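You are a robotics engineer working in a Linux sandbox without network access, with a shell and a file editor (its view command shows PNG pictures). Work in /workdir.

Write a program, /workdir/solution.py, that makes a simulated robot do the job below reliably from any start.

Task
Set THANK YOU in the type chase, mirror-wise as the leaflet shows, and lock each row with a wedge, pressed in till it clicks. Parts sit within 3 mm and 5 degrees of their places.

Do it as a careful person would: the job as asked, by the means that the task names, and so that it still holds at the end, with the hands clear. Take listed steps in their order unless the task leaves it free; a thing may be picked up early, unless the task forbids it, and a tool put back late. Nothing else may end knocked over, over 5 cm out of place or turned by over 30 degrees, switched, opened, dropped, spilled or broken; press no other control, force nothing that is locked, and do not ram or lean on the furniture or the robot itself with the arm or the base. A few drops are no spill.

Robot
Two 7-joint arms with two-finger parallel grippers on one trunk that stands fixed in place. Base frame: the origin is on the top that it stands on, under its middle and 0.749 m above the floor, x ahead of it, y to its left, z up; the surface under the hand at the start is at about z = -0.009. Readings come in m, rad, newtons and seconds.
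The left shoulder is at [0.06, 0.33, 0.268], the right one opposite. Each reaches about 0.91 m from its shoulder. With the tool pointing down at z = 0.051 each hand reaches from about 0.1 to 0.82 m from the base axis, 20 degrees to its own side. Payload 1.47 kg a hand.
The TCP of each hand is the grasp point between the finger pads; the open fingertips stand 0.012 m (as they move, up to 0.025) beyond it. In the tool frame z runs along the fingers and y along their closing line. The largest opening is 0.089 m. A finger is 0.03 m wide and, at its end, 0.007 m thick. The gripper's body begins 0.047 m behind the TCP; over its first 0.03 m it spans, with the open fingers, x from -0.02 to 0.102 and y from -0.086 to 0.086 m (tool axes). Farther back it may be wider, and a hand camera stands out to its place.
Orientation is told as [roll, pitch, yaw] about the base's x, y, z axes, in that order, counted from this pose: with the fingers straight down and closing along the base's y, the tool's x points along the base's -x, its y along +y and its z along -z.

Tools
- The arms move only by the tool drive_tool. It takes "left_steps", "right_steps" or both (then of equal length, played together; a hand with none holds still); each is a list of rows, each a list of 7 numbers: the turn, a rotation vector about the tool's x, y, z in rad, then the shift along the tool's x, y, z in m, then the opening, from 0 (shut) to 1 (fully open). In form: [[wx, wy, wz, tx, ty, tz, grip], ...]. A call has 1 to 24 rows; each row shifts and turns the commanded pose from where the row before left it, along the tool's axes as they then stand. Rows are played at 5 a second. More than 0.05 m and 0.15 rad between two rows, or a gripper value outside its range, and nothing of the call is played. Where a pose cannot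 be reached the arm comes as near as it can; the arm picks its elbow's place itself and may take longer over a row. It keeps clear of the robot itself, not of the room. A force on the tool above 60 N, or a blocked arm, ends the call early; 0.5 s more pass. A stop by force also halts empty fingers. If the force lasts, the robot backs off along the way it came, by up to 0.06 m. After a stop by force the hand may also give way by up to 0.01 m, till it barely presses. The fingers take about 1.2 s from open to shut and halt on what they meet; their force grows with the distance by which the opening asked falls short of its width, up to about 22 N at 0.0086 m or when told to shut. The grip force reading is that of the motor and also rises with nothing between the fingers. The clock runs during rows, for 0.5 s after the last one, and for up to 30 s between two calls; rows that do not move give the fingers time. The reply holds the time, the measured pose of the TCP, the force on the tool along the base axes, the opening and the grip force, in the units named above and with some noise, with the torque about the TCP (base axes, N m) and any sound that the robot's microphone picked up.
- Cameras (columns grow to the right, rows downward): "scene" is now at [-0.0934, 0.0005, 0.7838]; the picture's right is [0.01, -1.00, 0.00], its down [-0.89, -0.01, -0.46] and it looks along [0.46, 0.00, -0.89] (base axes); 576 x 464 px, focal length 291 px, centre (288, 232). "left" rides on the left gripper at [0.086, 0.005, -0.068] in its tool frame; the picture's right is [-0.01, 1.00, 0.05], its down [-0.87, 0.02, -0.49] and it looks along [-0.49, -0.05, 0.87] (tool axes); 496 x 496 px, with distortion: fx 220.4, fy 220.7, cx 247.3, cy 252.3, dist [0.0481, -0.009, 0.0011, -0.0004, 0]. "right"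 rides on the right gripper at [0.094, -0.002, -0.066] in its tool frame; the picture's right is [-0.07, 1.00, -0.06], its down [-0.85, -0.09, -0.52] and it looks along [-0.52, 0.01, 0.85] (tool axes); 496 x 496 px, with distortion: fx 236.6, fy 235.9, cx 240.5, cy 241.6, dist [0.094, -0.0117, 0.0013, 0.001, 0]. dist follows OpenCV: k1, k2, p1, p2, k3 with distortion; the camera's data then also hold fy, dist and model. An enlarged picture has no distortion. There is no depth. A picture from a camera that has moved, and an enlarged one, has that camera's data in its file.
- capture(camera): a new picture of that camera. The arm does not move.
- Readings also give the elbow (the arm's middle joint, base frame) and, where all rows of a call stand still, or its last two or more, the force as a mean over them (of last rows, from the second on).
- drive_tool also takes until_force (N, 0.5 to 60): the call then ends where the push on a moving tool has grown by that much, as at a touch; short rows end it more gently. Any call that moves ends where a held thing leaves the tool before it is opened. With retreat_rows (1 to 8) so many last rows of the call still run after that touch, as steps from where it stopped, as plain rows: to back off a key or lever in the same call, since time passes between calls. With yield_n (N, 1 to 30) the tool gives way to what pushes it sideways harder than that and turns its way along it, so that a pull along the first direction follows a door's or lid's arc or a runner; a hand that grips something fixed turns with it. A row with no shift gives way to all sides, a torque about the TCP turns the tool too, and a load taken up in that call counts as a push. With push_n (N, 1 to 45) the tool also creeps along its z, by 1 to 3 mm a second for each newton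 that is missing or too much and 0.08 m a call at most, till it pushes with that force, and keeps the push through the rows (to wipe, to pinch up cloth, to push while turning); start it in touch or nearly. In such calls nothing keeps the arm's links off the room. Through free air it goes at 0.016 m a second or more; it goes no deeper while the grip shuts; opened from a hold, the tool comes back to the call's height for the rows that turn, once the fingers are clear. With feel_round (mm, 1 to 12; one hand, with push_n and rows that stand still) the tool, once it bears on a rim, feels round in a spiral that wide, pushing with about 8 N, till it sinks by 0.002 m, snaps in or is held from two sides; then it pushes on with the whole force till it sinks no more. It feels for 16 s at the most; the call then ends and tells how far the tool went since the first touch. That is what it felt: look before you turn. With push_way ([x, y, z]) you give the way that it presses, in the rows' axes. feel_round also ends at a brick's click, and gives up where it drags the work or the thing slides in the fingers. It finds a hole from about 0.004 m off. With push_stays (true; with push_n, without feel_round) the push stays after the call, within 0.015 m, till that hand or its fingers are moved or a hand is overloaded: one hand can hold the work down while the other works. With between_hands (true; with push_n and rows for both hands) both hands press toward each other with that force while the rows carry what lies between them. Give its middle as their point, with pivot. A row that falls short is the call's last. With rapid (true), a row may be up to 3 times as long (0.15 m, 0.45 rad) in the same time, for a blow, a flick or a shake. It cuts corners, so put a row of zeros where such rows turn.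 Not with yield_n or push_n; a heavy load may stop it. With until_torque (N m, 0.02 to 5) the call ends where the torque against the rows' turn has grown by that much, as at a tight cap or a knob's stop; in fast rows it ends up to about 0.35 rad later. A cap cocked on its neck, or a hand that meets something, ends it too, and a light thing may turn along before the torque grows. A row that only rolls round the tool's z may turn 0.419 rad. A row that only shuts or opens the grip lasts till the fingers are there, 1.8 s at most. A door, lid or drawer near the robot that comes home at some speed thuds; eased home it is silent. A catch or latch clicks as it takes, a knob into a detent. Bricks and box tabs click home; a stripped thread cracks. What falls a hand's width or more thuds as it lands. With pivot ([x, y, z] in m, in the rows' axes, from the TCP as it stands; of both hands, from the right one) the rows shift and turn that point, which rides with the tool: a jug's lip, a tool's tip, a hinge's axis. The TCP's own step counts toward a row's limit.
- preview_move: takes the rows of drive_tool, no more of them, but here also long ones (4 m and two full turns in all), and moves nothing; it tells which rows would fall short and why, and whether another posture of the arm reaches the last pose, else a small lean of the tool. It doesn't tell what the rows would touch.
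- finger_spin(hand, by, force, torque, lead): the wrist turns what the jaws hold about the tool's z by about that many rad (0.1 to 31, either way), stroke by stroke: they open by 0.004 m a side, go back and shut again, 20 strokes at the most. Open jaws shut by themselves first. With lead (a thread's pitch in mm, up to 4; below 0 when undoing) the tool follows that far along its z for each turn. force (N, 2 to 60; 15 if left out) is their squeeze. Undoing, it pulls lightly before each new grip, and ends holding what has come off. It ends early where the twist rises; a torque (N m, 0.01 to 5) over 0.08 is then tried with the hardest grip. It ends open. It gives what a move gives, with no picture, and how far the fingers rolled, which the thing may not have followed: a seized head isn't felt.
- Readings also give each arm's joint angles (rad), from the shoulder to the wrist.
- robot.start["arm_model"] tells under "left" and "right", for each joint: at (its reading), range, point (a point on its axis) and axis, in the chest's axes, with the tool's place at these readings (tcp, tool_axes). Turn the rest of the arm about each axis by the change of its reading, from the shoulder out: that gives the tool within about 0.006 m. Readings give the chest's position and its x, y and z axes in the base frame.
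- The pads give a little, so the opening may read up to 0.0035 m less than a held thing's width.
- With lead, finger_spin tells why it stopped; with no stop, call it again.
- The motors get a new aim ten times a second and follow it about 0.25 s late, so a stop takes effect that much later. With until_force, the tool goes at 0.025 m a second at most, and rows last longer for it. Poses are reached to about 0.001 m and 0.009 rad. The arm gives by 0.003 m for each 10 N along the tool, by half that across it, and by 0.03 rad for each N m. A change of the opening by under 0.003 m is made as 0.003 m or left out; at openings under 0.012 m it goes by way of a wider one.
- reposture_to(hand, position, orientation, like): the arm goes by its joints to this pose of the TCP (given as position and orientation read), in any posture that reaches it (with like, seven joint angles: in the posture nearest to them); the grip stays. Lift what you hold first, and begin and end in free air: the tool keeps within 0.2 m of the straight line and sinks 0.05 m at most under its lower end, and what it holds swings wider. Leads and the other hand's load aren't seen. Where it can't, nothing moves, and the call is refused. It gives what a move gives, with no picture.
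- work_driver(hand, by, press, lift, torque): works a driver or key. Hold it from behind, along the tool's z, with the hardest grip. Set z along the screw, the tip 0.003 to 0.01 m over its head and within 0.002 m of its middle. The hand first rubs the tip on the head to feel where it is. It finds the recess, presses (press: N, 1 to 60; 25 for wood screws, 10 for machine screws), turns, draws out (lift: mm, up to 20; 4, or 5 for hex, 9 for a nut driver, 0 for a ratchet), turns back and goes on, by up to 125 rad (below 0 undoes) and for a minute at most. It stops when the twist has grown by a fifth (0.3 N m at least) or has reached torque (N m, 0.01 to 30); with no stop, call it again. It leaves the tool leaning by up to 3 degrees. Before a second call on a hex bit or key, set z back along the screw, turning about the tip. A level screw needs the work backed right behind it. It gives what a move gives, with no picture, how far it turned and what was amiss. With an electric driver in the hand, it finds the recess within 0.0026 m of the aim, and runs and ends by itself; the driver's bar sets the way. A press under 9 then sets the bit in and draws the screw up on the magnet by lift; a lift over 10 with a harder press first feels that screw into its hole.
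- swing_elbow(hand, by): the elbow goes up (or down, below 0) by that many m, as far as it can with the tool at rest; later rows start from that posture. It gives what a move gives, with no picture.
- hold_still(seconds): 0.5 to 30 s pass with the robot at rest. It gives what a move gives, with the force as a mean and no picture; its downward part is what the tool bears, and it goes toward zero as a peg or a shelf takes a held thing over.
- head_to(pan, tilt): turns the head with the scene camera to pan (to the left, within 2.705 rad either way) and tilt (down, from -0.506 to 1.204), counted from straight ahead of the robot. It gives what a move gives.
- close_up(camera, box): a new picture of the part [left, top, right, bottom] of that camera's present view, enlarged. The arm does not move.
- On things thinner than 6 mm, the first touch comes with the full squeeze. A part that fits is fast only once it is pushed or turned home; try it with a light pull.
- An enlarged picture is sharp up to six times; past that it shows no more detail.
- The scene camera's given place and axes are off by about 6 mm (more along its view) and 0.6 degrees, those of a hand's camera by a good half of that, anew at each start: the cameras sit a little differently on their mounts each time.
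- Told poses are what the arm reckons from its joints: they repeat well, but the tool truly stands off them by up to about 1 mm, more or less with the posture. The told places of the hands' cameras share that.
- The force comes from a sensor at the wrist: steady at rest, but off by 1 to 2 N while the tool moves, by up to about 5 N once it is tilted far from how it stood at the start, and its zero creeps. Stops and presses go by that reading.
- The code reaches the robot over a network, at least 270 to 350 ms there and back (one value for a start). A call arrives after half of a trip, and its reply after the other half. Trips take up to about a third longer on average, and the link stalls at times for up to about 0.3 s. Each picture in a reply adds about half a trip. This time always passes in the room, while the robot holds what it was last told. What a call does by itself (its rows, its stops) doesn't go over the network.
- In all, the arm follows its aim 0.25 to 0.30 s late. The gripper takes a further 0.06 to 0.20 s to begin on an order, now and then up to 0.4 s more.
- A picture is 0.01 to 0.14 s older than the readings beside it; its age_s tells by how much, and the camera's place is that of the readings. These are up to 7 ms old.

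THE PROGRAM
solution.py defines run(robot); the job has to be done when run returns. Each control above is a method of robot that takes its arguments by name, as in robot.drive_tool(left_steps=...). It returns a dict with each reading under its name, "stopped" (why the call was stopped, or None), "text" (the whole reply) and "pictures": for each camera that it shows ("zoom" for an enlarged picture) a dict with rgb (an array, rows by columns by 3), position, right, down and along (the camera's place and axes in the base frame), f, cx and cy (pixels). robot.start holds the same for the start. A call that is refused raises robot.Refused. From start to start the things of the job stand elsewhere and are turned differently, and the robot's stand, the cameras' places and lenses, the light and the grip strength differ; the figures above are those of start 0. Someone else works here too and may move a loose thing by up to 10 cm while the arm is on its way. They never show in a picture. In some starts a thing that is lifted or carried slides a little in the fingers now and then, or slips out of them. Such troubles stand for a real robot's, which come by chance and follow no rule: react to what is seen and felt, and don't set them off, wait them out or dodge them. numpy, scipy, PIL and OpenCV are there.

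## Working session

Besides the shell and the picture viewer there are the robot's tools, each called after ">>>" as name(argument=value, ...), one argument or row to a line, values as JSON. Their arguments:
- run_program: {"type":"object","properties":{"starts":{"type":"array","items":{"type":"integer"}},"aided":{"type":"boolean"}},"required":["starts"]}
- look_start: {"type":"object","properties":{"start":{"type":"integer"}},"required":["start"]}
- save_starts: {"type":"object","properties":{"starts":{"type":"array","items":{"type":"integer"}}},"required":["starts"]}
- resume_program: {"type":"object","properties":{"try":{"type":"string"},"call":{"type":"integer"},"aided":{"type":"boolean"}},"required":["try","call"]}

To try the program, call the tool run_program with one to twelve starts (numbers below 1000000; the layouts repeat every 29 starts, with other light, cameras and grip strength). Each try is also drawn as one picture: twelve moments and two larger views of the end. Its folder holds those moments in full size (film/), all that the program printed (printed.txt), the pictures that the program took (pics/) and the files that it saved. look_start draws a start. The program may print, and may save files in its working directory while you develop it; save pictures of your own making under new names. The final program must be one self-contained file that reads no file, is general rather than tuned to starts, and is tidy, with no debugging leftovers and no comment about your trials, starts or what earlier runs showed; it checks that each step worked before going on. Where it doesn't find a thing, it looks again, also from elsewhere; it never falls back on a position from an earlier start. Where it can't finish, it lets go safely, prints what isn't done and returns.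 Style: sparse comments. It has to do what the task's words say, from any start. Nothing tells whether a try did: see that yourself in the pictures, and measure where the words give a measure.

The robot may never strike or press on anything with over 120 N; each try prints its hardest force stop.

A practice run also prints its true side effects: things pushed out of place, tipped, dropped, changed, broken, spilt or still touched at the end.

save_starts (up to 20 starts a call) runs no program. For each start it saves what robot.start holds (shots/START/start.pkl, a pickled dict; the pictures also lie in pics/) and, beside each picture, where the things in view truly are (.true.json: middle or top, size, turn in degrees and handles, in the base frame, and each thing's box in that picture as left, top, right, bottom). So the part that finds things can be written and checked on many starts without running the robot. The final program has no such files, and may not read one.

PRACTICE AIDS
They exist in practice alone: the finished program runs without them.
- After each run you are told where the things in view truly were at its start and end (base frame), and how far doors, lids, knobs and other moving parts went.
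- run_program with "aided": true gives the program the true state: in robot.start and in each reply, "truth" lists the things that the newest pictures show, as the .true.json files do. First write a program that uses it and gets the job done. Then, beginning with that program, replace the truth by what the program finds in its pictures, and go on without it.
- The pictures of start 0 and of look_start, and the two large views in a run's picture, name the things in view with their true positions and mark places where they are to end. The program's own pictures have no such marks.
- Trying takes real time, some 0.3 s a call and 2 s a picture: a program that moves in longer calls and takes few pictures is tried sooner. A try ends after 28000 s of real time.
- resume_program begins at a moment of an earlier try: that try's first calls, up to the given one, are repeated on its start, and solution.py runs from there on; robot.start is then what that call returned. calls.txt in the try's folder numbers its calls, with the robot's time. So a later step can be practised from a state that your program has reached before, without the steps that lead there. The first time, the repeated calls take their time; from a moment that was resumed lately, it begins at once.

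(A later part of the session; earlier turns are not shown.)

```bash
cd /workdir && ls && wc -l src/*.py && cat src/a_head.py src/b_shapes.py src/c_vision.py
```

```text
base.py
build.sh
cc.py
cm.py
dev
devlib.py
dv.py
e1.py
ed.py
fin.py
lib.py
mont.py
nn.sh
pics
pp.py
probeD.pkl
replay.py
runs
sc.py
shots
solution.py
src
src_v1
start0
t1.py
t_plan.py
t_survey.py
v1.png
  100 src/a_head.py
  131 src/b_shapes.py
  189 src/c_vision.py
  182 src/d_find.py
  254 src/e_arm.py
  162 src/f_room.py
  295 src/g_plan.py
  324 src/h_scout.py
  277 src/i_job.py
 1914 total
"""Sets THANK YOU mirror-wise in the type chase and locks each row with a wedge."""
import collections
import contextlib
import functools
import itertools

import cv2
import numpy as np
from scipy import ndimage
from scipy.optimize import least_squares
from scipy.spatial.transform import Rotation

MM = 0.001
EX, EY, EZ = np.eye(3)
DOWN = np.diag([-1.0, 1.0, -1.0])
SIDE = {"left": 1, "right": -1}
OTHER = {"left": "right", "right": "left"}


class Trouble(Exception):
    """A step did not work out; the caller looks again and retries."""


class Unreachable(Trouble):
    """No hand gets to a place."""


# ---------------------------------------------------------------- geometry

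def rot(w):
    return cv2.Rodrigues(np.asarray(w, float))[0]


def rotvec(R):
    return Rotation.from_matrix(R).as_rotvec()


def unit(v):
    v = np.asarray(v, float)
    return v / (np.linalg.norm(v, axis=-1, keepdims=True) + 1e-12)


def wrap(a):
    return (a + np.pi) % (2 * np.pi) - np.pi


def swing(a, b):
    """The shortest rotation vector that takes direction a to direction b."""
    axis = np.cross(a, b)
    return unit(axis) * np.arctan2(np.linalg.norm(axis), np.dot(a, b))


class Pose:
    def __init__(self, p=(0, 0, 0), R=np.eye(3)):
        self.p, self.R = np.array(p, float), np.array(R, float)

    def __mul__(self, other):
        return Pose(self(other.p), self.R @ other.R)

    def __call__(self, points):
        return np.asarray(points, float) @ self.R.T + self.p

    def local(self, points):
        return (np.asarray(points, float) - self.p) @ self.R

    def inv(self):
        return Pose(-self.p @ self.R, self.R.T)

    def moved(self, shift=(0, 0, 0), turn=(0, 0, 0)):
        return Pose(self.p + shift, rot(turn) @ self.R)

    def turned_about(self, point, turn):
        return Pose(point + rot(turn) @ (self.p - point), rot(turn) @ self.R)

    @property
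    def yaw(self):
        return np.arctan2(self.R[1, 0], self.R[0, 0])


def alike(a, b, shift, turn):
    return np.linalg.norm(a.p - b.p) < shift and np.trace(a.R.T @ b.R) > 1 + 2 * np.cos(turn)


class Box:
    def __init__(self, pose, half):
        self.pose, self.half = pose, np.array(half, float)

    def distance(self, points):
        d = np.abs(self.pose.local(points)) - self.half
        return np.linalg.norm(np.maximum(d, 0), axis=-1) + np.minimum(d.max(-1), 0)

    def corners(self):
        return self.pose(np.array(list(itertools.product((-1, 1), repeat=3))) * self.half)

    def hides(self, points, eye):
        start = self.pose.local(points)
        ray = self.pose.local(eye) - start + 1e-12
        a, b = (-self.half - start) / ray, (self.half - start) / ray
        enter, leave = np.minimum(a, b).max(-1), np.maximum(a, b).min(-1)
        return (enter < leave) & (leave > 0) & (enter < 1)


# ---------------------------------------------------------------- the things (mm, before scaling)

ROWS = ("THANK", "YOU")
WEDGE = "wedge"
WIDTH = dict(T=26, H=27.5, A=32, N=29, K=30.5, Y=33.5, O=25, U=24, wedge=14)
LENGTH, BODY, RELIEF, BEVEL = 34.0, 20.5, 2.9, 0.15
WEDGE_HEIGHT, TAPER_HEIGHT, TAPER_FOOT = 20.0, 7.4, 9.0
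CHASE = (204.0, 128.0, 16.0)
SLOTS = ((-81.25, 80.47, 27.95), (-49.65, 48.75, -27.95))  # left end, right end, middle line
SLOT_WIDTH, SLOT_DEPTH = 35.0, 10.0
EITHER_WAY = ("H", "N", "O", WEDGE)


def mirrored(half):
    return half + [(-x, y) for x, y in half[::-1] if x]


def arc(radius, y, start, end):
    return [(radius * np.cos(a), y + radius * np.sin(a)) for a in np.radians(np.linspace(start, end, 10))]


# Outlines with the raised face on their left.
GLYPHS = {
    "T": [mirrored([(3.1, -15), (3.1, 8.8), (11.5, 8.8), (11.5, 15)])],
    "H": [mirrored([(6.05, -3.1), (6.05, -15), (12.25, -15), (12.25, 15), (6.05, 15), (6.05, 3.1)])],
    "A": [mirrored([(5.9, -9.1), (8, -15), (14.5, -15), (4, 15)]), [(0, 7.6), (3.7, -3), (-3.7, -3)]],
    "N": [[(-13, 15), (-13, -15), (-5.6, -15), (6.8, 5), (6.8, -15), (13, -15), (13, 15), (5.6, 15), (-6.8, -5),
           (-6.8, 15)]],
    "K": [[(-13.75, 15), (-0.9, 3.1), (-13.75, -15), (-6.1, -15), (3.7, -1.2), (7.55, -4.7), (7.55, -15),
           (13.75, -15), (13.75, 15), (7.55, 15), (7.55, 3.6), (-4.8, 15)]],
    "Y": [mirrored([(3.1, -15), (3.1, -2.2), (15.25, 15), (7.6, 15), (0, 4.4)])],
    "O": [arc(11, 4, 0, 180) + arc(11, -4, 180, 360), arc(4.8, 4, 180, 0) + arc(4.8, -4, 360, 180)],
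    "U": [[(-10.5, 15)] + arc(10.5, -4.5, 180, 360) + [(10.5, 15), (4.6, 15)] + arc(4.5, -4.3, 360, 180)
          + [(-4.6, 15)]],
}


def sides(ring):
    ring = np.array(ring, float)
    return zip(ring, np.roll(ring, -1, axis=0))


@functools.cache
def glyph_mask(letter):
    mask = np.zeros((200, 200), np.uint8)
    return cv2.fillPoly(mask, [np.round((np.array(r) * 4 + 100) * 16).astype(np.int32) for r in GLYPHS[letter]],
                        1, shift=4)


def on_glyph(letter, xy):
    i = np.clip(np.round(xy * 4 + 100), 0, 199).astype(int)
    return glyph_mask(letter)[i[..., 1], i[..., 0]] > 0


class Shape:
    """Points along a thing's edges, with the faces that must be turned to a camera for each to show."""

    def __init__(self, kind, scale):
        self.kind, self.scale, self.edges = kind, scale, []
        self.spacing = 2.5 if kind == "chase" else 1.3
        if kind == "chase":
            self.build_chase()
        elif kind == WEDGE:
            w, h = WIDTH[kind] / 2, WEDGE_HEIGHT / 2
            self.prism(mirrored([(TAPER_FOOT / 2, -h), (w, TAPER_HEIGHT - h), (w, h)]))
            self.half = np.array([w, LENGTH / 2, h]) * scale * MM
        else:
            self.build_block()
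        points, self.along, self.face1, self.face2, self.lighter, both = map(np.array, zip(*self.edges))
        self.points, self.both = points * scale * MM, both.astype(bool)

    def edge(self, a, b, face1, face2, lighter=(0, 0, 0), both=False):
        a, b = np.array(a, float), np.array(b, float)
        n = max(1, round(np.linalg.norm(b - a) / self.spacing))
        self.edges += [(a + (b - a) * (i + 0.5) / n, unit(b - a), face1, face2, lighter, both) for i in range(n)]

    def prism(self, section):
        ring = [(x - BEVEL * np.sign(x), 0, z - BEVEL * np.sign(z)) for x, z in section]
        normals = [np.cross(EY, unit(b - a)) for a, b in sides(ring)]
        end = EY * (LENGTH / 2 - BEVEL)
        for i, (a, b) in enumerate(sides(ring)):
            self.edge(a + end, b + end, normals[i], EY)
            self.edge(a - end, b - end, normals[i], -EY)
            if normals[i] @ normals[i - 1] < 0.9:
                self.edge(a - end, a + end, normals[i], normals[i - 1])
            else:
                self.edge(a - end, a + end, normals[i], -normals[i - 1], both=True)
                self.edge(a - end, a + end, -normals[i], normals[i - 1], both=True)

    def build_block(self):
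        w, h = WIDTH[self.kind] / 2, (BODY + RELIEF) / 2
        self.half = np.array([w, LENGTH / 2, h]) * self.scale * MM
        self.prism(mirrored([(w, -h), (w, h - RELIEF)]))
        for ring in GLYPHS[self.kind]:
            for a, b in sides([(x, y, h) for x, y in ring]):
                out = np.cross(unit(b - a), EZ)
                self.edge(a, b, EZ, -out, out, True)
                self.edge(a - RELIEF * EZ, b - RELIEF * EZ, EZ, out, out, True)

    def build_chase(self):
        x, y = CHASE[0] / 2, CHASE[1] / 2
        for a, b in sides([(-x, -y, 0), (x, -y, 0), (x, y, 0), (-x, y, 0)]):
            self.edge(a, b, EZ, EZ)
        for left, right, middle in SLOTS:
            low, high = middle - SLOT_WIDTH / 2, middle + SLOT_WIDTH / 2
            for a, b in sides([(left, low, 0), (right, low, 0), (right, high, 0), (left, high, 0)]):
                inward = np.cross(EZ, unit(b - a))
                self.edge(a, b, EZ, -inward, inward, True)
                self.edge(a, b, EZ, inward - 0.15 * EZ, -inward, True)
                self.edge(a - SLOT_DEPTH * EZ, b - SLOT_DEPTH * EZ, EZ, inward, inward, True)

    def visible(self, pose, eye, covers=()):
        ray = pose.local(eye) - self.points
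        a, b = (ray * self.face1).sum(1) > 0, (ray * self.face2).sum(1) > 0
        seen = np.where(self.both, a & b, a | b)
        if self.kind in GLYPHS:
            rise = (self.half[2] - self.points[:, 2]) / np.maximum(ray[:, 2], 1e-6)
            for share in (0.5, 1.0):
                xy = (self.points + ray * rise[:, None] * share + self.lighter * 0.4 * MM)[:, :2]
                seen &= ~((rise > 1e-6) & on_glyph(self.kind, xy / (self.scale * MM)))
        world = pose(self.points)
        for box in covers:
            seen &= ~box.hides(world, eye)
        return seen


@functools.cache
def shape_of(kind, scale=1.0):
    return Shape(kind, scale)


# ---------------------------------------------------------------- pictures

OPPONENT = np.array([[1 / 3, 1, 0.5], [1 / 3, -1, 0.5], [1 / 3, 0, -1]], np.float32)


def camera_pose(picture):
    u, _, v = np.linalg.svd(np.stack([picture[k] for k in ("right", "down", "along")], 1))
    return Pose(picture["position"], u @ v)


def sample(image, uv):
    flat = np.ascontiguousarray(uv, np.float32).reshape(len(uv), -1, 2)
    out = cv2.remap(image, flat, None, cv2.INTER_LINEAR, borderMode=cv2.BORDER_REPLICATE)
    return out.reshape(uv.shape[:-1] + image.shape[2:])


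class View:
    """A picture without distortion, and where it was taken from."""

    def __init__(self, rgb, pose, f, centre, valid=None):
        self.rgb, self.pose, self.f, self.centre = rgb, pose, f, np.array(centre, float)
        self.valid = np.ones(rgb.shape[:2], bool) if valid is None else valid
        self.log = np.log(rgb.astype(np.float32) + 12)
        self.cache = {}

    def project(self, points):
        d = self.pose.local(points)
        return d[..., :2] / np.maximum(d[..., 2:], 1e-3) * self.f + self.centre

    def rays(self, uv):
        xy = (np.asarray(uv, float) - self.centre) / self.f
        return np.concatenate([xy, np.ones_like(xy[..., :1])], -1) @ self.pose.R.T

    def ground(self, uv, z):
        ray = self.rays(uv)
        return self.pose.p + ray * (z - self.pose.p[2]) / ray[..., 2:]

    def pixel(self, point):
        return max(self.pose.local(point)[2], 0.02) / self.f

    def shows(self, uv, margin=3):
        size = np.array(self.rgb.shape[1::-1])
        i = np.clip(uv, 0, size - 1).astype(int)
        return ((uv >= margin) & (uv < size - 1 - margin)).all(-1) & self.valid[i[..., 1], i[..., 0]]

    def smooth(self, sigma):
        sigma = max(0.8, round(sigma * 2) / 2)
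        if sigma not in self.cache:
            self.cache[sigma] = cv2.GaussianBlur(self.log @ OPPONENT, (0, 0), sigma)
        return self.cache[sigma]

    def edges(self, sigma):
        """Edge direction as (cos 2a, sin 2a), fading to zero where there is only grain."""
        key = ("edges", round(sigma * 2))
        if key not in self.cache:
            gx, gy = (cv2.Scharr(self.smooth(sigma), -1, *d) / 32 for d in ((1, 0), (0, 1)))
            xx, yy, xy = (gx * gx).sum(-1), (gy * gy).sum(-1), (gx * gy).sum(-1)
            floor = max(5 * np.percentile((xx + yy)[self.valid][::7], 40), (0.018 / max(sigma, 0.8)) ** 2)
            self.cache[key] = np.dstack([xx - yy, 2 * xy]) / (xx + yy + np.float32(floor))[..., None]
        return self.cache[key]

    def trace(self, shape, pose, covers=()):
        """The shown edge points: in the room, in the picture, their normals there, and their lighter side."""
        points = pose(shape.points)
        uv = self.project(points)
        keep = shape.visible(pose, self.pose.p, covers) & self.shows(uv)
        points, uv = points[keep], uv[keep]
        normal = unit(self.project(points + shape.along[keep] @ pose.R.T * 1e-4) - uv)[:, ::-1] * (1, -1)
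        lighter = self.project(points + shape.lighter[keep] @ pose.R.T * 1e-4) - uv
        return points, uv, normal, np.sign(np.round((lighter * normal).sum(1), 9))

    def measure(self, shape, pose, reach, covers=()):
        """Searches across each edge point for the picture's edge. Offsets are in pixels."""
        points, uv, normal, lighter = self.trace(shape, pose, covers)
        if len(points) < 12:
            return None
        step = max(0.5, reach / self.pixel(points.mean(0)) / 7)
        k = np.arange(-9, 10)
        profile = sample(self.smooth(step * 0.7), uv[:, None] + normal[:, None] * (k * step)[:, None])
        slope = profile[:, 2:] - profile[:, :-2]
        strength = np.linalg.norm(slope, axis=-1)
        signed = slope @ np.float32([1, 0, 0] if shape.kind == "chase" else [0.7, 0.4, 0.8]) * lighter[:, None]
        strength = np.where(lighter[:, None] == 0, strength, np.maximum(signed, 0))
        inner = strength[:, 1:-1]
        peaks = inner * (inner >= strength[:, :-2]) * (inner >= strength[:, 2:])
        best = (np.sqrt(peaks) * np.exp(-0.5 * (k[2:-2] / 6) ** 2)).argmax(1)
        rows = np.arange(len(best))
        a, b, c = (strength[rows, best + i] for i in range(3))
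        offset = (k[2:-2][best] + np.clip(0.5 * (a - c) / (a - 2 * b + c - 1e-9), -1, 1)) * step
        peak = peaks[rows, best]
        return points, uv, normal, offset, peak ** 2 / (peak ** 2 + 0.04 ** 2), step

    def gradient(self, points, normal):
        """How the picture of each point moves along its normal as the point moves."""
        d = self.pose.local(points)
        g = np.column_stack([normal, -(normal * d[:, :2]).sum(1) / d[:, 2]]) * self.f / d[:, 2:]
        return g @ self.pose.R.T

    def support(self, shape, pose, covers=()):
        """How well the picture bears a pose out: near 1 for a match, near 0 for none."""
        points, uv, normal, _ = self.trace(shape, pose, covers)
        if len(points) < 25:
            return 0.0
        sigma = float(np.clip(0.2 * MM / self.pixel(points.mean(0)), 0.8, 1.5))
        field = sample(self.edges(sigma), uv[:, None] + normal[:, None] * sigma * np.array([[-1], [0], [1]]))
        wanted = np.column_stack([normal[:, 0] ** 2 - normal[:, 1] ** 2, 2 * normal[:, 0] * normal[:, 1]])
        agree = (field * wanted[:, None]).sum(-1)
        return float(np.maximum(3 * agree - 2 * np.linalg.norm(field, axis=-1), 0).max(1).mean())


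def overhead(views, low, high, z, pixel):
    """The views of one standpoint, redrawn as if the camera looked straight down."""
    eye = views[0].pose.p
    size = np.round((np.array(high) - low) / pixel).astype(int)
    f, centre = (eye[2] - z) / pixel, np.array([high[1] - eye[1], high[0] - eye[0]]) / pixel
    pose = Pose(eye, np.stack([-EY, -EX, -EZ], 1))
    v, u = np.indices(size)
    points = np.dstack([high[0] - v * pixel, high[1] - u * pixel, np.full(size, z)])
    rgb, valid = None, np.zeros(size, bool)
    for view in views:
        uv = view.project(points)
        shown = view.shows(uv, 1)
        if not shown.any():
            continue
        shrink = pixel / view.pixel(points[shown].mean(0))
        drawn = sample(cv2.GaussianBlur(view.rgb, (0, 0), 0.35 * shrink) if shrink > 1.3 else view.rgb, uv)
        rgb = drawn if rgb is None else np.where(shown[..., None], drawn, rgb)
        valid |= shown
    if rgb is None:
        raise Trouble("the place is out of the picture")
    return View(rgb, pose, f, centre, valid)


# How far a fit may stray from its first guess: shifts in m, then turns in rad, along the base axes.
FREE = np.array([0.01, 0.01, 0.01, 0.3, 0.3, 0.3])
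FLAT = np.array([0.01, 0.01, 0.01, 1e-5, 1e-5, 0.3])
SLIDING = np.array([0.01, 0.01, 1e-6, 1e-5, 1e-5, 0.3])
NUDGED = np.array([3e-4, 3e-4, 1e-6, 1e-5, 1e-5, 1e-5])


def refine(shape, guess, views, reach=2.5 * MM, freedom=FREE, covers=()):
    """Fits a pose to the edges in the views. Gives the pose and its support."""
    pose = guess
    for share in (1, 1, 0.6, 0.6, 0.35, 0.2):
        found = [(v, m) for v in views if (m := v.measure(shape, pose, reach * share, covers)) is not None]
        if not found:
            return guess, 0.0
        rows, offsets, weights = [], [], []
        for view, (points, _, normal, offset, weight, step) in found:
            g = view.gradient(points, normal)
            rows.append(np.hstack([g, np.cross(points - pose.p, g)]) / (2 * step))
            offsets.append(offset / (2 * step))
            weights.append(weight)
        J, offset, weight = np.vstack(rows) * freedom, np.concatenate(offsets), np.concatenate(weights)
        strayed = np.r_[pose.p - guess.p, rotvec(pose.R @ guess.R.T)] / freedom
        change = np.zeros(6)
        for softness in (6, 2, 1, 1):
            w = 0.3 * weight / (1 + (offset - J @ change) ** 2 / softness) ** 2
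            change = np.linalg.solve((J.T * w) @ J + np.eye(6), (J.T * w) @ offset - strayed)
        pose = pose.moved(*np.split(change * freedom, 2))
    return pose, float(np.mean([v.support(shape, pose, covers) for v, _ in found]))


def sweep(shape, view, poses, span, step, covers=(), keep=3):
    """Slides each pose over a level grid and gives those that meet the picture's edges best."""
    pixel = view.pixel(poses[0].p)
    key = ("sweep", round(2 * step / pixel))
    if key not in view.cache:
        field = view.edges(float(np.clip(0.3 * step / pixel, 0.8, 2)))
        view.cache[key] = cv2.GaussianBlur(field, (0, 0), 0.55 * step / pixel)
    ticks = np.arange(-round(span / step), round(span / step) + 1) * step
    shifts = np.array([(x, y, 0) for x in ticks for y in ticks])
    results = []
    for pose in poses:
        _, uv, normal, _ = view.trace(shape, pose, covers)
        if len(uv) < 20:
            continue
        uv, normal = uv[::2].astype(np.float32), normal[::2]
        moves = (view.project(pose.p + shifts) - view.project(pose.p)).astype(np.float32)
        wanted = np.float32([normal[:, 0] ** 2 - normal[:, 1] ** 2, 2 * normal[:, 0] * normal[:, 1]]).T
        score = sample(view.cache[key], moves[:, None] + uv).reshape(len(moves), -1) @ wanted.ravel() / (len(uv) + 8)
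        results.append((score.max(), pose.moved(shifts[score.argmax()])))
    return [pose for _, pose in sorted(results, key=lambda r: -r[0])[:keep]]


def best_fit(shape, guesses, views, **options):
    return max((refine(shape, g, views, **options) for g in guesses), key=lambda r: r[1], default=(None, 0.0))
```

```bash
cd /workdir && cat src/d_find.py src/e_arm.py
```

```text
# ---------------------------------------------------------------- finding things

WORK_LOW, WORK_HIGH = np.array([0.04, -0.54]), np.array([0.64, 0.46])
MAP_LOW, MAP_HIGH = WORK_LOW - 0.1, WORK_HIGH + 0.1
FACES = [rot(w) for w in (0 * EX, EY * np.pi / 2, -EY * np.pi / 2, EX * np.pi / 2, -EX * np.pi / 2, EX * np.pi)]
ANGLES = np.radians(np.arange(0, 360, 5))
POLAR = np.linspace(0.15, 2.5, 14)[:, None, None] * np.stack([np.cos(ANGLES), np.sin(ANGLES)], -1)


def disc(radius):
    return cv2.getStructuringElement(cv2.MORPH_ELLIPSE, (2 * round(radius) + 1,) * 2)


def peaks_of(image, apart, least):
    v, u = np.nonzero((image >= ndimage.maximum_filter(image, 2 * round(apart) + 1)) & (image > least))
    return np.column_stack([u, v])[np.argsort(-image[v, u])]


def colour_at(view, points):
    return np.median(sample(view.smooth(1), view.project(np.reshape(points, (1, -1, 3))))[0], axis=0)


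def covered(view, points, grow=0):
    hull = cv2.convexHull(np.round(view.project(points)).astype(np.int32))
    mask = cv2.fillConvexPoly(np.zeros(view.valid.shape, np.uint8), hull, 1)
    return cv2.dilate(mask, disc(grow)) > 0


def chase_box(pose, scale):
    half = np.array(CHASE) / 2 * scale * MM
    return Box(pose.moved(-half[2] * EZ), half)


def find_chase(top, white, z, scales):
    """Gives the chase's pose at height z, its scale and its support."""
    colour = top.smooth(1.5) - white
    grey = (np.linalg.norm(colour[..., 1:], axis=-1) < 0.16) & (colour[..., 0] < -0.3) & top.valid
    pixel = top.pixel(EZ * z)
    best = (None, 1.0, 0.0)
    near, far = (cv2.GaussianBlur(np.float32(grey), (0, 0), r / pixel) for r in (0.05, 0.11))
    inside = ndimage.distance_transform_edt(np.pad(top.valid, 1))[1:-1, 1:-1] * pixel > 0.08
    for uv in peaks_of((near - 0.7 * far) * inside, 0.03 / pixel, 0.08)[:8]:
        for scale in scales:
            shape = shape_of("chase", scale)
            poses = [Pose(top.ground(uv, z), rot(EZ * a)) for a in np.radians(np.arange(0, 360, 3))]
            pose, _ = best_fit(shape, sweep(shape, top, poses, 0.04, 0.005, keep=2), [top], reach=8 * MM, freedom=FLAT)
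            if pose is None:
                continue
            pose, support = refine(shape, pose, [top], 3 * MM, FLAT)
            support *= top.shows(top.project(pose(shape.points))).mean()
            if support > best[2]:
                ratio = (top.pose.p[2] - z) / (top.pose.p[2] - pose.p[2])
                best = (Pose(top.ground(top.project(pose.p), z), pose.R), scale * ratio, support)
        if best[2] > 0.7:
            break
    return best


def woodiness(view, white, hidden):
    """1 where the picture has the colour of the wooden top, 0 where it is pale or gaudy, NaN where it is hidden."""
    middle = [(x, y, 0) for x in np.linspace(0.05, 0.45, 15) for y in np.linspace(-0.25, 0.25, 15)]
    warmth = (view.smooth(0.8) - white)[..., 1:].sum(-1) / (colour_at(view, middle) - white)[1:].sum()
    wood = np.where(hidden, np.nan, np.clip(np.minimum(warmth, 2.8 - warmth), 0, 1))
    return np.pad(np.float32(wood[1:-1, 1:-1]), 1, constant_values=np.nan)


def fit_outline(view, wood, lines, guess, span, turn):
    """Places an outline so that its lines have the wooden top on their right and a pale thing on their left."""
    edges = [(point, np.cross(unit((b - a) * (1, 1, 0)), EZ)) for a, b in np.array(list(lines), float)
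             for point in np.linspace(a, b, int(np.linalg.norm(b - a) / 0.016) + 2)[1:-1]]
    points, outward = map(np.array, zip(*edges))
    for step, band in ((0.012, 0.016), (0.004, 0.009), (0.001, 0.005)):
        ticks = [np.arange(-reach, reach + 1e-6, step) for reach in span]
        shifts = np.array([(x, y, 0) for x in ticks[0] for y in ticks[1]])
        fits = []
        for angle in np.arange(-turn, turn + 1e-6, 4 * step):
            pose = guess.moved(turn=EZ * angle)
            right, left = (sample(wood, view.project(pose(points + side * band * outward) + shifts[:, None]))
                           for side in (1, -1))
            contrast = np.nan_to_num(right - left, nan=0.1).mean(1)
            fits.append((contrast.max(), pose.moved(shifts[contrast.argmax()])))
        contrast, guess = max(fits, key=lambda fit: fit[0])
        span, turn = np.minimum(span, 2 * step), 4 * step
    note("outline", _ps(guess), contrast)  #D
    return guess if contrast > 0.17 else None


def whitened(points):
    middle = points.mean(0)
    spread, axes = np.linalg.eigh(np.cov(points.T))
    return middle, axes * np.sqrt(np.maximum(spread, 1e-12)) @ axes.T


@functools.cache
def glyph_signature(letter):
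    middle, root = whitened((np.argwhere(glyph_mask(letter))[:, ::-1] - 100) / 4)
    pattern = ndimage.gaussian_filter(on_glyph(letter, middle + POLAR @ root) * 1.0, 0.7, mode=("nearest", "wrap"))
    return middle, root, np.stack([np.roll(pattern, i, 1) for i in range(len(ANGLES))])


def read_glyph(top, blob, z, scale):
    """Matches a dark blob to the letters under any slant. Gives (letter, pose) guesses."""
    flip = np.array([1, -1])
    centre, root = whitened(np.argwhere(blob)[:, ::-1] * flip)
    pattern = sample(np.float32(blob), (centre + POLAR @ root) * flip)
    pattern = ndimage.gaussian_filter(pattern, 0.7, mode=("nearest", "wrap"))
    misfit = {k: ((glyph_signature(k)[2] - pattern) ** 2).mean((1, 2)) for k in GLYPHS}
    point = top.ground(centre * flip, z)
    ray = unit(point - top.pose.p)
    for letter in sorted(GLYPHS, key=lambda k: misfit[k].min())[:2]:
        cost = misfit[letter]
        middle, own, _ = glyph_signature(letter)
        dips = np.nonzero((cost <= np.roll(cost, 1)) & (cost < np.roll(cost, -1))
                          & (cost < min(0.085, min(m.min() for m in misfit.values()) + 0.025)))[0]
        if letter == "O" and len(dips):
            dips = np.arange(0, 36, 3)
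        for angle in ANGLES[dips[dips < 36] if letter in EITHER_WAY else dips]:
            across, up = root @ rot(EZ * angle)[:2, :2] @ np.linalg.inv(own)
            level = np.outer(EX, up) - np.outer(EY, across)
            u, s, vt = np.linalg.svd(level - np.outer(ray, ray @ level), full_matrices=False)
            slant = np.outer(ray, vt[1]) * np.sqrt(1 - (s[1] / s[0]) ** 2)
            for axes in (level, u * s / s[0] @ vt + slant, u * s / s[0] @ vt - slant):
                a, _, b = np.linalg.svd(axes, full_matrices=False)
                R = np.column_stack([a @ b, np.cross(*(a @ b).T)])
                if R[2, 2] > -0.3:
                    yield letter, Pose(point - R @ np.r_[middle, BODY / 2] * scale * MM, R)


def find_letters(top, allowed, z, scale, views=None):
    """Blocks whose raised letter shows at about height z, as (support, letter, pose)."""
    pixel = top.pixel(EZ * z)
    warmth = cv2.GaussianBlur(top.log @ np.float32([2.5, 0, -1.5]), (0, 0), 0.5 * MM / pixel)
    ink = cv2.morphologyEx(warmth, cv2.MORPH_BLACKHAT, disc(8 * MM / pixel))
    deepest = cv2.dilate(cv2.erode(ink, disc(1.5 * MM / pixel)), disc(7 * MM / pixel))
    found, taken = [], ~allowed
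    for share in (0.55, 0.72):
        mask = np.uint8(ink > np.maximum(0.35, share * deepest))
        labels, _ = ndimage.label(cv2.morphologyEx(mask, cv2.MORPH_OPEN, disc(1.2 * MM / pixel)))
        areas = np.bincount(labels.ravel()) * (pixel / scale / MM) ** 2
        for label in np.nonzero((areas > 90) & (areas < 850))[0]:
            blob = labels == label
            if taken[blob].mean() > 0.5:
                continue
            guesses = [(k, g) for k, pose in read_glyph(top, blob, z, scale)
                       for g in sweep(shape_of(k, scale), top, [pose], 1.5 * MM, 1.5 * MM)]
            freedom = FREE * (1, 1, 1 if views else 0.05, 1, 1, 1)
            fits = [(*refine(shape_of(k, scale), g, views or [top], 3 * MM, freedom), k) for k, g in guesses]
            if fits:
                pose, _, letter = max(fits, key=lambda f: f[1])
                pose, support = refine(shape_of(letter, scale), pose, views or [top], 2 * MM, freedom)
                if support > 0.55:
                    found.append((support, letter, pose))
                    taken = taken | blob
    return found


def lumps(top, allowed, z):
    """Places with edges in several directions, as a small thing has."""
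    pixel = top.pixel(EZ * z)
    field = top.edges(1.0) * (allowed & (cv2.erode(np.uint8(top.valid), disc(3)) > 0))[..., None]
    size = np.linalg.norm(field, axis=-1)
    spread = cv2.GaussianBlur(np.dstack([size, field]) * size[..., None], (0, 0), 11 * MM / pixel)
    mixed = spread[..., 0] - np.linalg.norm(spread[..., 1:], axis=-1)
    return [top.ground(uv, z) for uv in peaks_of(mixed * allowed, 8 * MM / pixel, 25 * pixel)]


def resting_fit(shape, top, point, faces, views, covers=(), span=14 * MM, freedom=FREE):
    """The best fit of a shape that lies on one of the faces near a point."""
    guesses = []
    for face in faces:
        poses = [Pose(point, rot(EZ * a) @ face) for a in ANGLES[::2]]
        guesses += sweep(shape, top, poses, span, 2 * MM, covers, keep=4)
    pose, _ = best_fit(shape, guesses, views, reach=3.5 * MM, freedom=freedom, covers=covers)
    return (None, 0.0) if pose is None else refine(shape, pose, views, 2 * MM, freedom, covers)


def tint(view, pose, white):
    """How red and how yellow a thing is."""
    spots = np.array(list(itertools.product((-3, 0, 3), (-10, -5, 0, 5, 10), (-5, 0, 5)))) * MM
    return (colour_at(view, pose(spots)) - white)[1:]


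# ---------------------------------------------------------------- arms

OPEN = 0.089
FINGER = 0.016  # half the width of a finger


def fingertip(opening):
    """How far the fingertips stand beyond the TCP: they ride on swinging links."""
    return np.sqrt(0.055 ** 2 - (opening / 2 - 0.009) ** 2) - 0.030


def lattice(xs, ys, zs, radius):
    return [(x, y, z, radius) for x in xs for y in ys for z in zs]


@functools.cache
def finger_balls(opening):
    y, tip = opening / 2, fingertip(opening)
    balls = lattice(np.linspace(-FINGER, FINGER, 11), (y, y + 0.007), tip - np.array([0, 0.008, 0.02, 0.04]), 0)
    balls += lattice((-0.008, 0, 0.008), [y + 0.013], tip - np.array([0.008, 0.02, 0.032]), 0)
    return np.vstack([balls, np.array(balls) * (1, -1, 1, 1)])


def finger_boxes(tool, opening):
    return [Box(tool * Pose((0, s * (opening / 2 + 0.008), fingertip(opening) - 0.04)), (0.0175, 0.0075, 0.041))
            for s in (-1, 1)]


def gap(balls, others):
    between = np.linalg.norm(balls[:, None, :3] - others[:, :3], axis=-1)
    return (between - balls[:, 3:] - others[:, 3]).min()


def rod(a, b, radius, count):
    return np.column_stack([np.linspace(a, b, count), np.full(count, radius)])


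def placed(pose, balls):
    return np.column_stack([pose(balls[:, :3]), balls[:, 3]])


class Arm:
    """One arm's kinematics, its latest readings and its camera."""

    def __init__(self, name, start):
        self.name = name
        model = start["arm_model"][name]
        chest = Pose(start["chest position"], np.array(start["chest axes"]).T)
        self.at, self.limits = np.array(model["at"]), np.array(model["range"])
        self.points = chest(np.vstack([model["point"], model["tcp"]]))
        self.axes = unit(np.array(model["axis"]) @ chest.R.T)
        self.tool_axes = rot(rotvec(chest.R @ np.array(model["tool_axes"]).T))
        self.outward = SIDE[name] * np.sign(self.forward(np.zeros(7))[2][:, 1:2])
        self.read(start)
        self.lens = start["pictures"][name]
        self.mount = self.pose.inv() * camera_pose(self.lens)
        self.mount_error = Pose()
        self.white = np.zeros(3)
        self.aim, self.opening = self.pose, OPEN
        self.parked = False
        self.part = self.grasp = None

    def read(self, reply):
        turn = Rotation.from_euler("xyz", reply[self.name + "_orientation"]).as_matrix()
        self.pose = Pose(reply[self.name + "_position"], turn @ DOWN)
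        self.q = np.array(reply[self.name + "_joint angles"])
        self.force = np.array(reply[self.name + "_force"])
        self.width = reply[self.name + "_grip_width"]

    def aimed(self, goal):
        """Keeps track of the commanded pose, from which rows start; the measured one scatters about it."""
        share = 0.2 if alike(self.pose, goal, 2 * MM, 0.015) else 1
        self.aim = goal.moved(share * (self.pose.p - goal.p), share * rotvec(self.pose.R @ goal.R.T))

    def forward(self, q):
        R, points, axes = np.eye(3), [self.points[0]], []
        for i in range(7):
            axes.append(R @ self.axes[i])
            R = R @ rot(self.axes[i] * (q[i] - self.at[i]))
            points.append(points[-1] + R @ (self.points[i + 1] - self.points[i]))
        return Pose(points[-1], R @ self.tool_axes), np.array(points[:-1]), np.array(axes)

    def solve(self, goal, seed):
        """Joint angles for a tool pose, with the upper arm's roll left as in the seed."""
        q = np.array(seed, float)
        for _ in range(22):
            pose, points, axes = self.forward(q)
            error = np.r_[goal.p - pose.p, 0.2 * cv2.Rodrigues(goal.R @ pose.R.T)[0].ravel()]
            if np.linalg.norm(error) < 1e-4:
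                q[[4, 6]] = wrap(q[[4, 6]])
                return q if np.all((q > self.limits[:, 0] + 0.06) & (q < self.limits[:, 1] - 0.06)) else None
            J = np.hstack([np.cross(axes, pose.p - points), 0.2 * axes]).T * (1, 1, 0, 1, 1, 1, 1)
            step = J.T @ np.linalg.solve(J @ J.T + 1e-4 * np.eye(6), error)
            q += step * min(1, 0.5 / np.abs(step).max())
        return None

    def postures(self, goal):
        """Ways to reach a pose, the elbow-up one first, as (awkwardness, joint angles)."""
        reach = goal.p - self.points[0]
        if np.linalg.norm(goal((0, 0, -0.247)) - self.points[0]) > 0.72:
            return
        heading = -SIDE[self.name] * np.arctan2(reach[1], reach[0])
        ways = [(0, 0, 0), (0.5, 0.6, 0), (0.5, -0.6, 0)]
        if np.hypot(*reach[:2]) < 0.26:
            ways += [(3, roll, np.pi) for roll in (0.3, -0.3, 0.7, -0.7)]
        for awkward, roll, wrist in ways:
            seed = np.array([heading - roll, -0.2, roll, 2.6, wrist, 0.74 * np.cos(wrist), 0])
            pose, _, axes = self.forward(seed)
            twist = pose.R.T @ goal.R
            seed[6] = np.arctan2(twist[1, 0] - twist[0, 1], twist[0, 0] + twist[1, 1]) * (axes[6] @ pose.R[:, 2])
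            q = self.solve(goal, seed)
            if q is not None:
                yield awkward, q

    def hand_balls(self, opening):
        y, tip = opening / 2, fingertip(opening)
        knuckle = min(0.05 + y, 0.082)
        balls = lattice((-0.012, 0.012), [y + 0.011], [tip - 0.05], 0.007)
        balls += list(rod((0, y + 0.015, tip - 0.052), (0, knuckle - 0.006, -0.04 - 0.45 * y), 0.011, 4))
        balls += lattice((-0.014, 0.014), (0.012, 0.036), (-0.057, -0.08), 0.015)
        balls += lattice([0], [0.012], (-0.11, -0.14, -0.17), 0.04)
        balls += lattice([-0.052], [0.012], (-0.085, -0.11), 0.01)
        camera = [np.r_[self.mount((0, 0, -0.012)), 0.02], np.r_[self.mount.p + (-0.025, 0, -0.035), 0.012]]
        return np.vstack([balls, np.array(balls) * (1, -1, 1, 1), camera])

    def balls(self, q, opening):
        """Balls round the column and upper arm, the forearm, and the wrist and hand."""
        pose, (shoulder, _, _, elbow, _, wrist, _), axes = self.forward(q)
        out, along = axes * self.outward, axes[4] * np.sign(axes[4] @ (elbow - wrist))
        foot = shoulder * (1, 1, 0) + 0.014 * EX
        upper = [rod(foot, foot + 0.07 * EZ, 0.059, 4), rod(shoulder * (1, 1, 0.4), shoulder, 0.064, 6),
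                 rod(shoulder - 0.085 * out[1], (shoulder + 3 * elbow) / 4, 0.055, 5), np.r_[elbow, 0.055]]
        forearm = [rod(wrist + 0.12 * along, wrist + 0.27 * along, 0.048, 4), np.r_[elbow + 0.07 * out[3], 0.058],
                   np.r_[wrist + 0.06 * out[5], 0.04]]
        tips = lattice((-0.011, 0.011), (-opening / 2 - 0.005, opening / 2 + 0.005), (0.018, 0), 0.006)
        hand = np.vstack([tips, self.hand_balls(opening), rod((0, 0, -0.19), (0, 0, -0.25), 0.042, 3)])
        return np.vstack(upper), np.vstack(forearm), np.vstack([placed(pose, hand), np.r_[wrist, 0.045]])


def rows_between(start, goal, opening, step=0.03, turn=0.12):
    w = rotvec(start.R.T @ goal.R)
    n = int(max(1, np.ceil(np.linalg.norm(goal.p - start.p) / step), np.ceil(np.linalg.norm(w) / turn)))
    return [[*map(float, w / n), *map(float, (goal.p - start.p) / n @ start.R @ rot(w * i / n)), opening / OPEN]
            for i in range(n)]


def raw_pixels(lens, pose, points):
    d = pose.local(points)
    xy = np.clip(d[:, :2] / np.maximum(d[:, 2:], 1e-3), -1.5, 1.5)
    r2 = (xy ** 2).sum(1, keepdims=True)
    k1, k2 = lens.get("dist", (0, 0))[:2]
    return xy * (1 + k1 * r2 + k2 * r2 ** 2) * lens["f"] + (lens["cx"], lens["cy"])


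class Body:
    """The robot's controls, in base coordinates."""

    def __init__(self, robot):
        self.robot = robot
        self.arms = {name: Arm(name, robot.start) for name in SIDE}
        self.clicks = self.bumps = 0

    def call(self, control, **arguments):
        try:
            reply = getattr(self.robot, control)(**arguments)
        except self.robot.Refused as refusal:
            raise Trouble(f"{control} was refused: {refusal}") from None
        if "left_position" in reply:
            for arm in self.arms.values():
                arm.read(reply)
            self.clicks += any(sound in str(reply.get("heard")) for sound in ("snap", "click"))
            self.bumps += "blocked" in (reply["stopped"] or "")
        return reply

    def drive(self, arm, goal, step=0.02, **options):
        """Moves in a straight line from the commanded pose. Tells whether a touch ended the move early."""
        start, arm.parked = arm.aim, False
        rows = rows_between(start, goal, arm.opening, step)
        for i in range(0, len(rows), 24):
            reply = self.call("drive_tool", **{arm.name + "_steps": rows[i:i + 24]}, **options)
            if reply["stopped"]:
                break
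        way = unit(goal.p - start.p)
        arm.aimed(Pose(start.p + way * (way @ (arm.pose.p - start.p)), goal.R) if reply["stopped"] else goal)
        self.check_hold(arm)
        if reply["stopped"] and not options or "out of reach" in reply["text"]:
            raise Trouble(f"the {arm.name} arm did not arrive: {reply['stopped'] or 'out of reach'}")
        return bool(reply["stopped"])

    def approach(self, arm, goal, force=4.0):
        return self.drive(arm, goal, 0.005, until_force=force)

    def touch(self, arm, goal, force=4.0):
        return self.drive(arm, goal, 0.0025, until_force=force)

    def reposture(self, arm, goal, q):
        """Goes by the joints. Tells whether the robot took the order."""
        arm.parked = False
        angles = Rotation.from_matrix(goal.R @ DOWN).as_euler("xyz")
        try:
            reply = self.call("reposture_to", hand=arm.name, position=goal.p.tolist(), orientation=angles.tolist(),
                              like=q.tolist())
        except Trouble:
            return False
        arm.aimed(goal)
        self.check_hold(arm)
        if reply["stopped"] or np.linalg.norm(arm.pose.p - goal.p) > 0.005:
            raise Trouble(f"the {arm.name} arm did not arrive: {reply['stopped']}")
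        return True

    def swing_to(self, arm, goal, q):
        """Goes to a posture at once or, where the robot finds no such way, bit by bit."""
        if not self.reposture(arm, goal, q):
            steps = [(arm.forward(step)[0], step) for step in np.linspace(arm.q, q, 5)[1:-1]]
            for pose, step in steps + [(goal, q)]:
                if not self.reposture(arm, pose, step):
                    self.drive(arm, pose)

    def grip(self, arm, opening):
        arm.opening = float(np.clip(opening, 0, OPEN))
        self.call("drive_tool", **{arm.name + "_steps": [[0, 0, 0, 0, 0, 0, arm.opening / OPEN]] * 2})

    def check_hold(self, arm):
        part = arm.part
        if part is not None:
            part.pose = arm.pose * arm.grasp.inv()
            if arm.width < 2 * part.extent(np.round(arm.grasp.R[:, 1])) - 6 * MM:
                arm.part, part.lost = None, True
                raise Trouble(f"the {part.kind} is not in the fingers")

    def close_up(self, camera, lens, pose, points, error):
        uv = raw_pixels(lens, pose, points)
        size = lens["rgb"].shape[1::-1]
        low, high = np.clip(uv.min(0), 0, np.array(size) - 40), np.clip(uv.max(0), 40, size)
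        picture = self.call("close_up", camera=camera, box=[*map(int, low), *map(int, high)])["pictures"]["zoom"]
        return view_of(picture, error)

    def look(self, arm, point, radius, masked=True):
        if radius is None:
            return None
        pose = arm.pose * arm.mount
        ring = point + radius * np.vstack([pose.R.T[:2], -pose.R.T[:2]])
        view = self.close_up(arm.name, arm.lens, pose, ring, arm.mount_error)
        if masked:
            links = Box(arm.pose * Pose((0, 0, fingertip(arm.width) - 0.06)), (0.016, 0.08, 0.021))
            for box in finger_boxes(arm.pose, arm.width) + [links]:
                view.valid &= ~covered(view, box.corners(), 3)
        return view


def view_of(picture, error):
    return View(picture["rgb"], camera_pose(picture) * error, picture["f"], (picture["cx"] - 0.5, picture["cy"] - 0.5))
```

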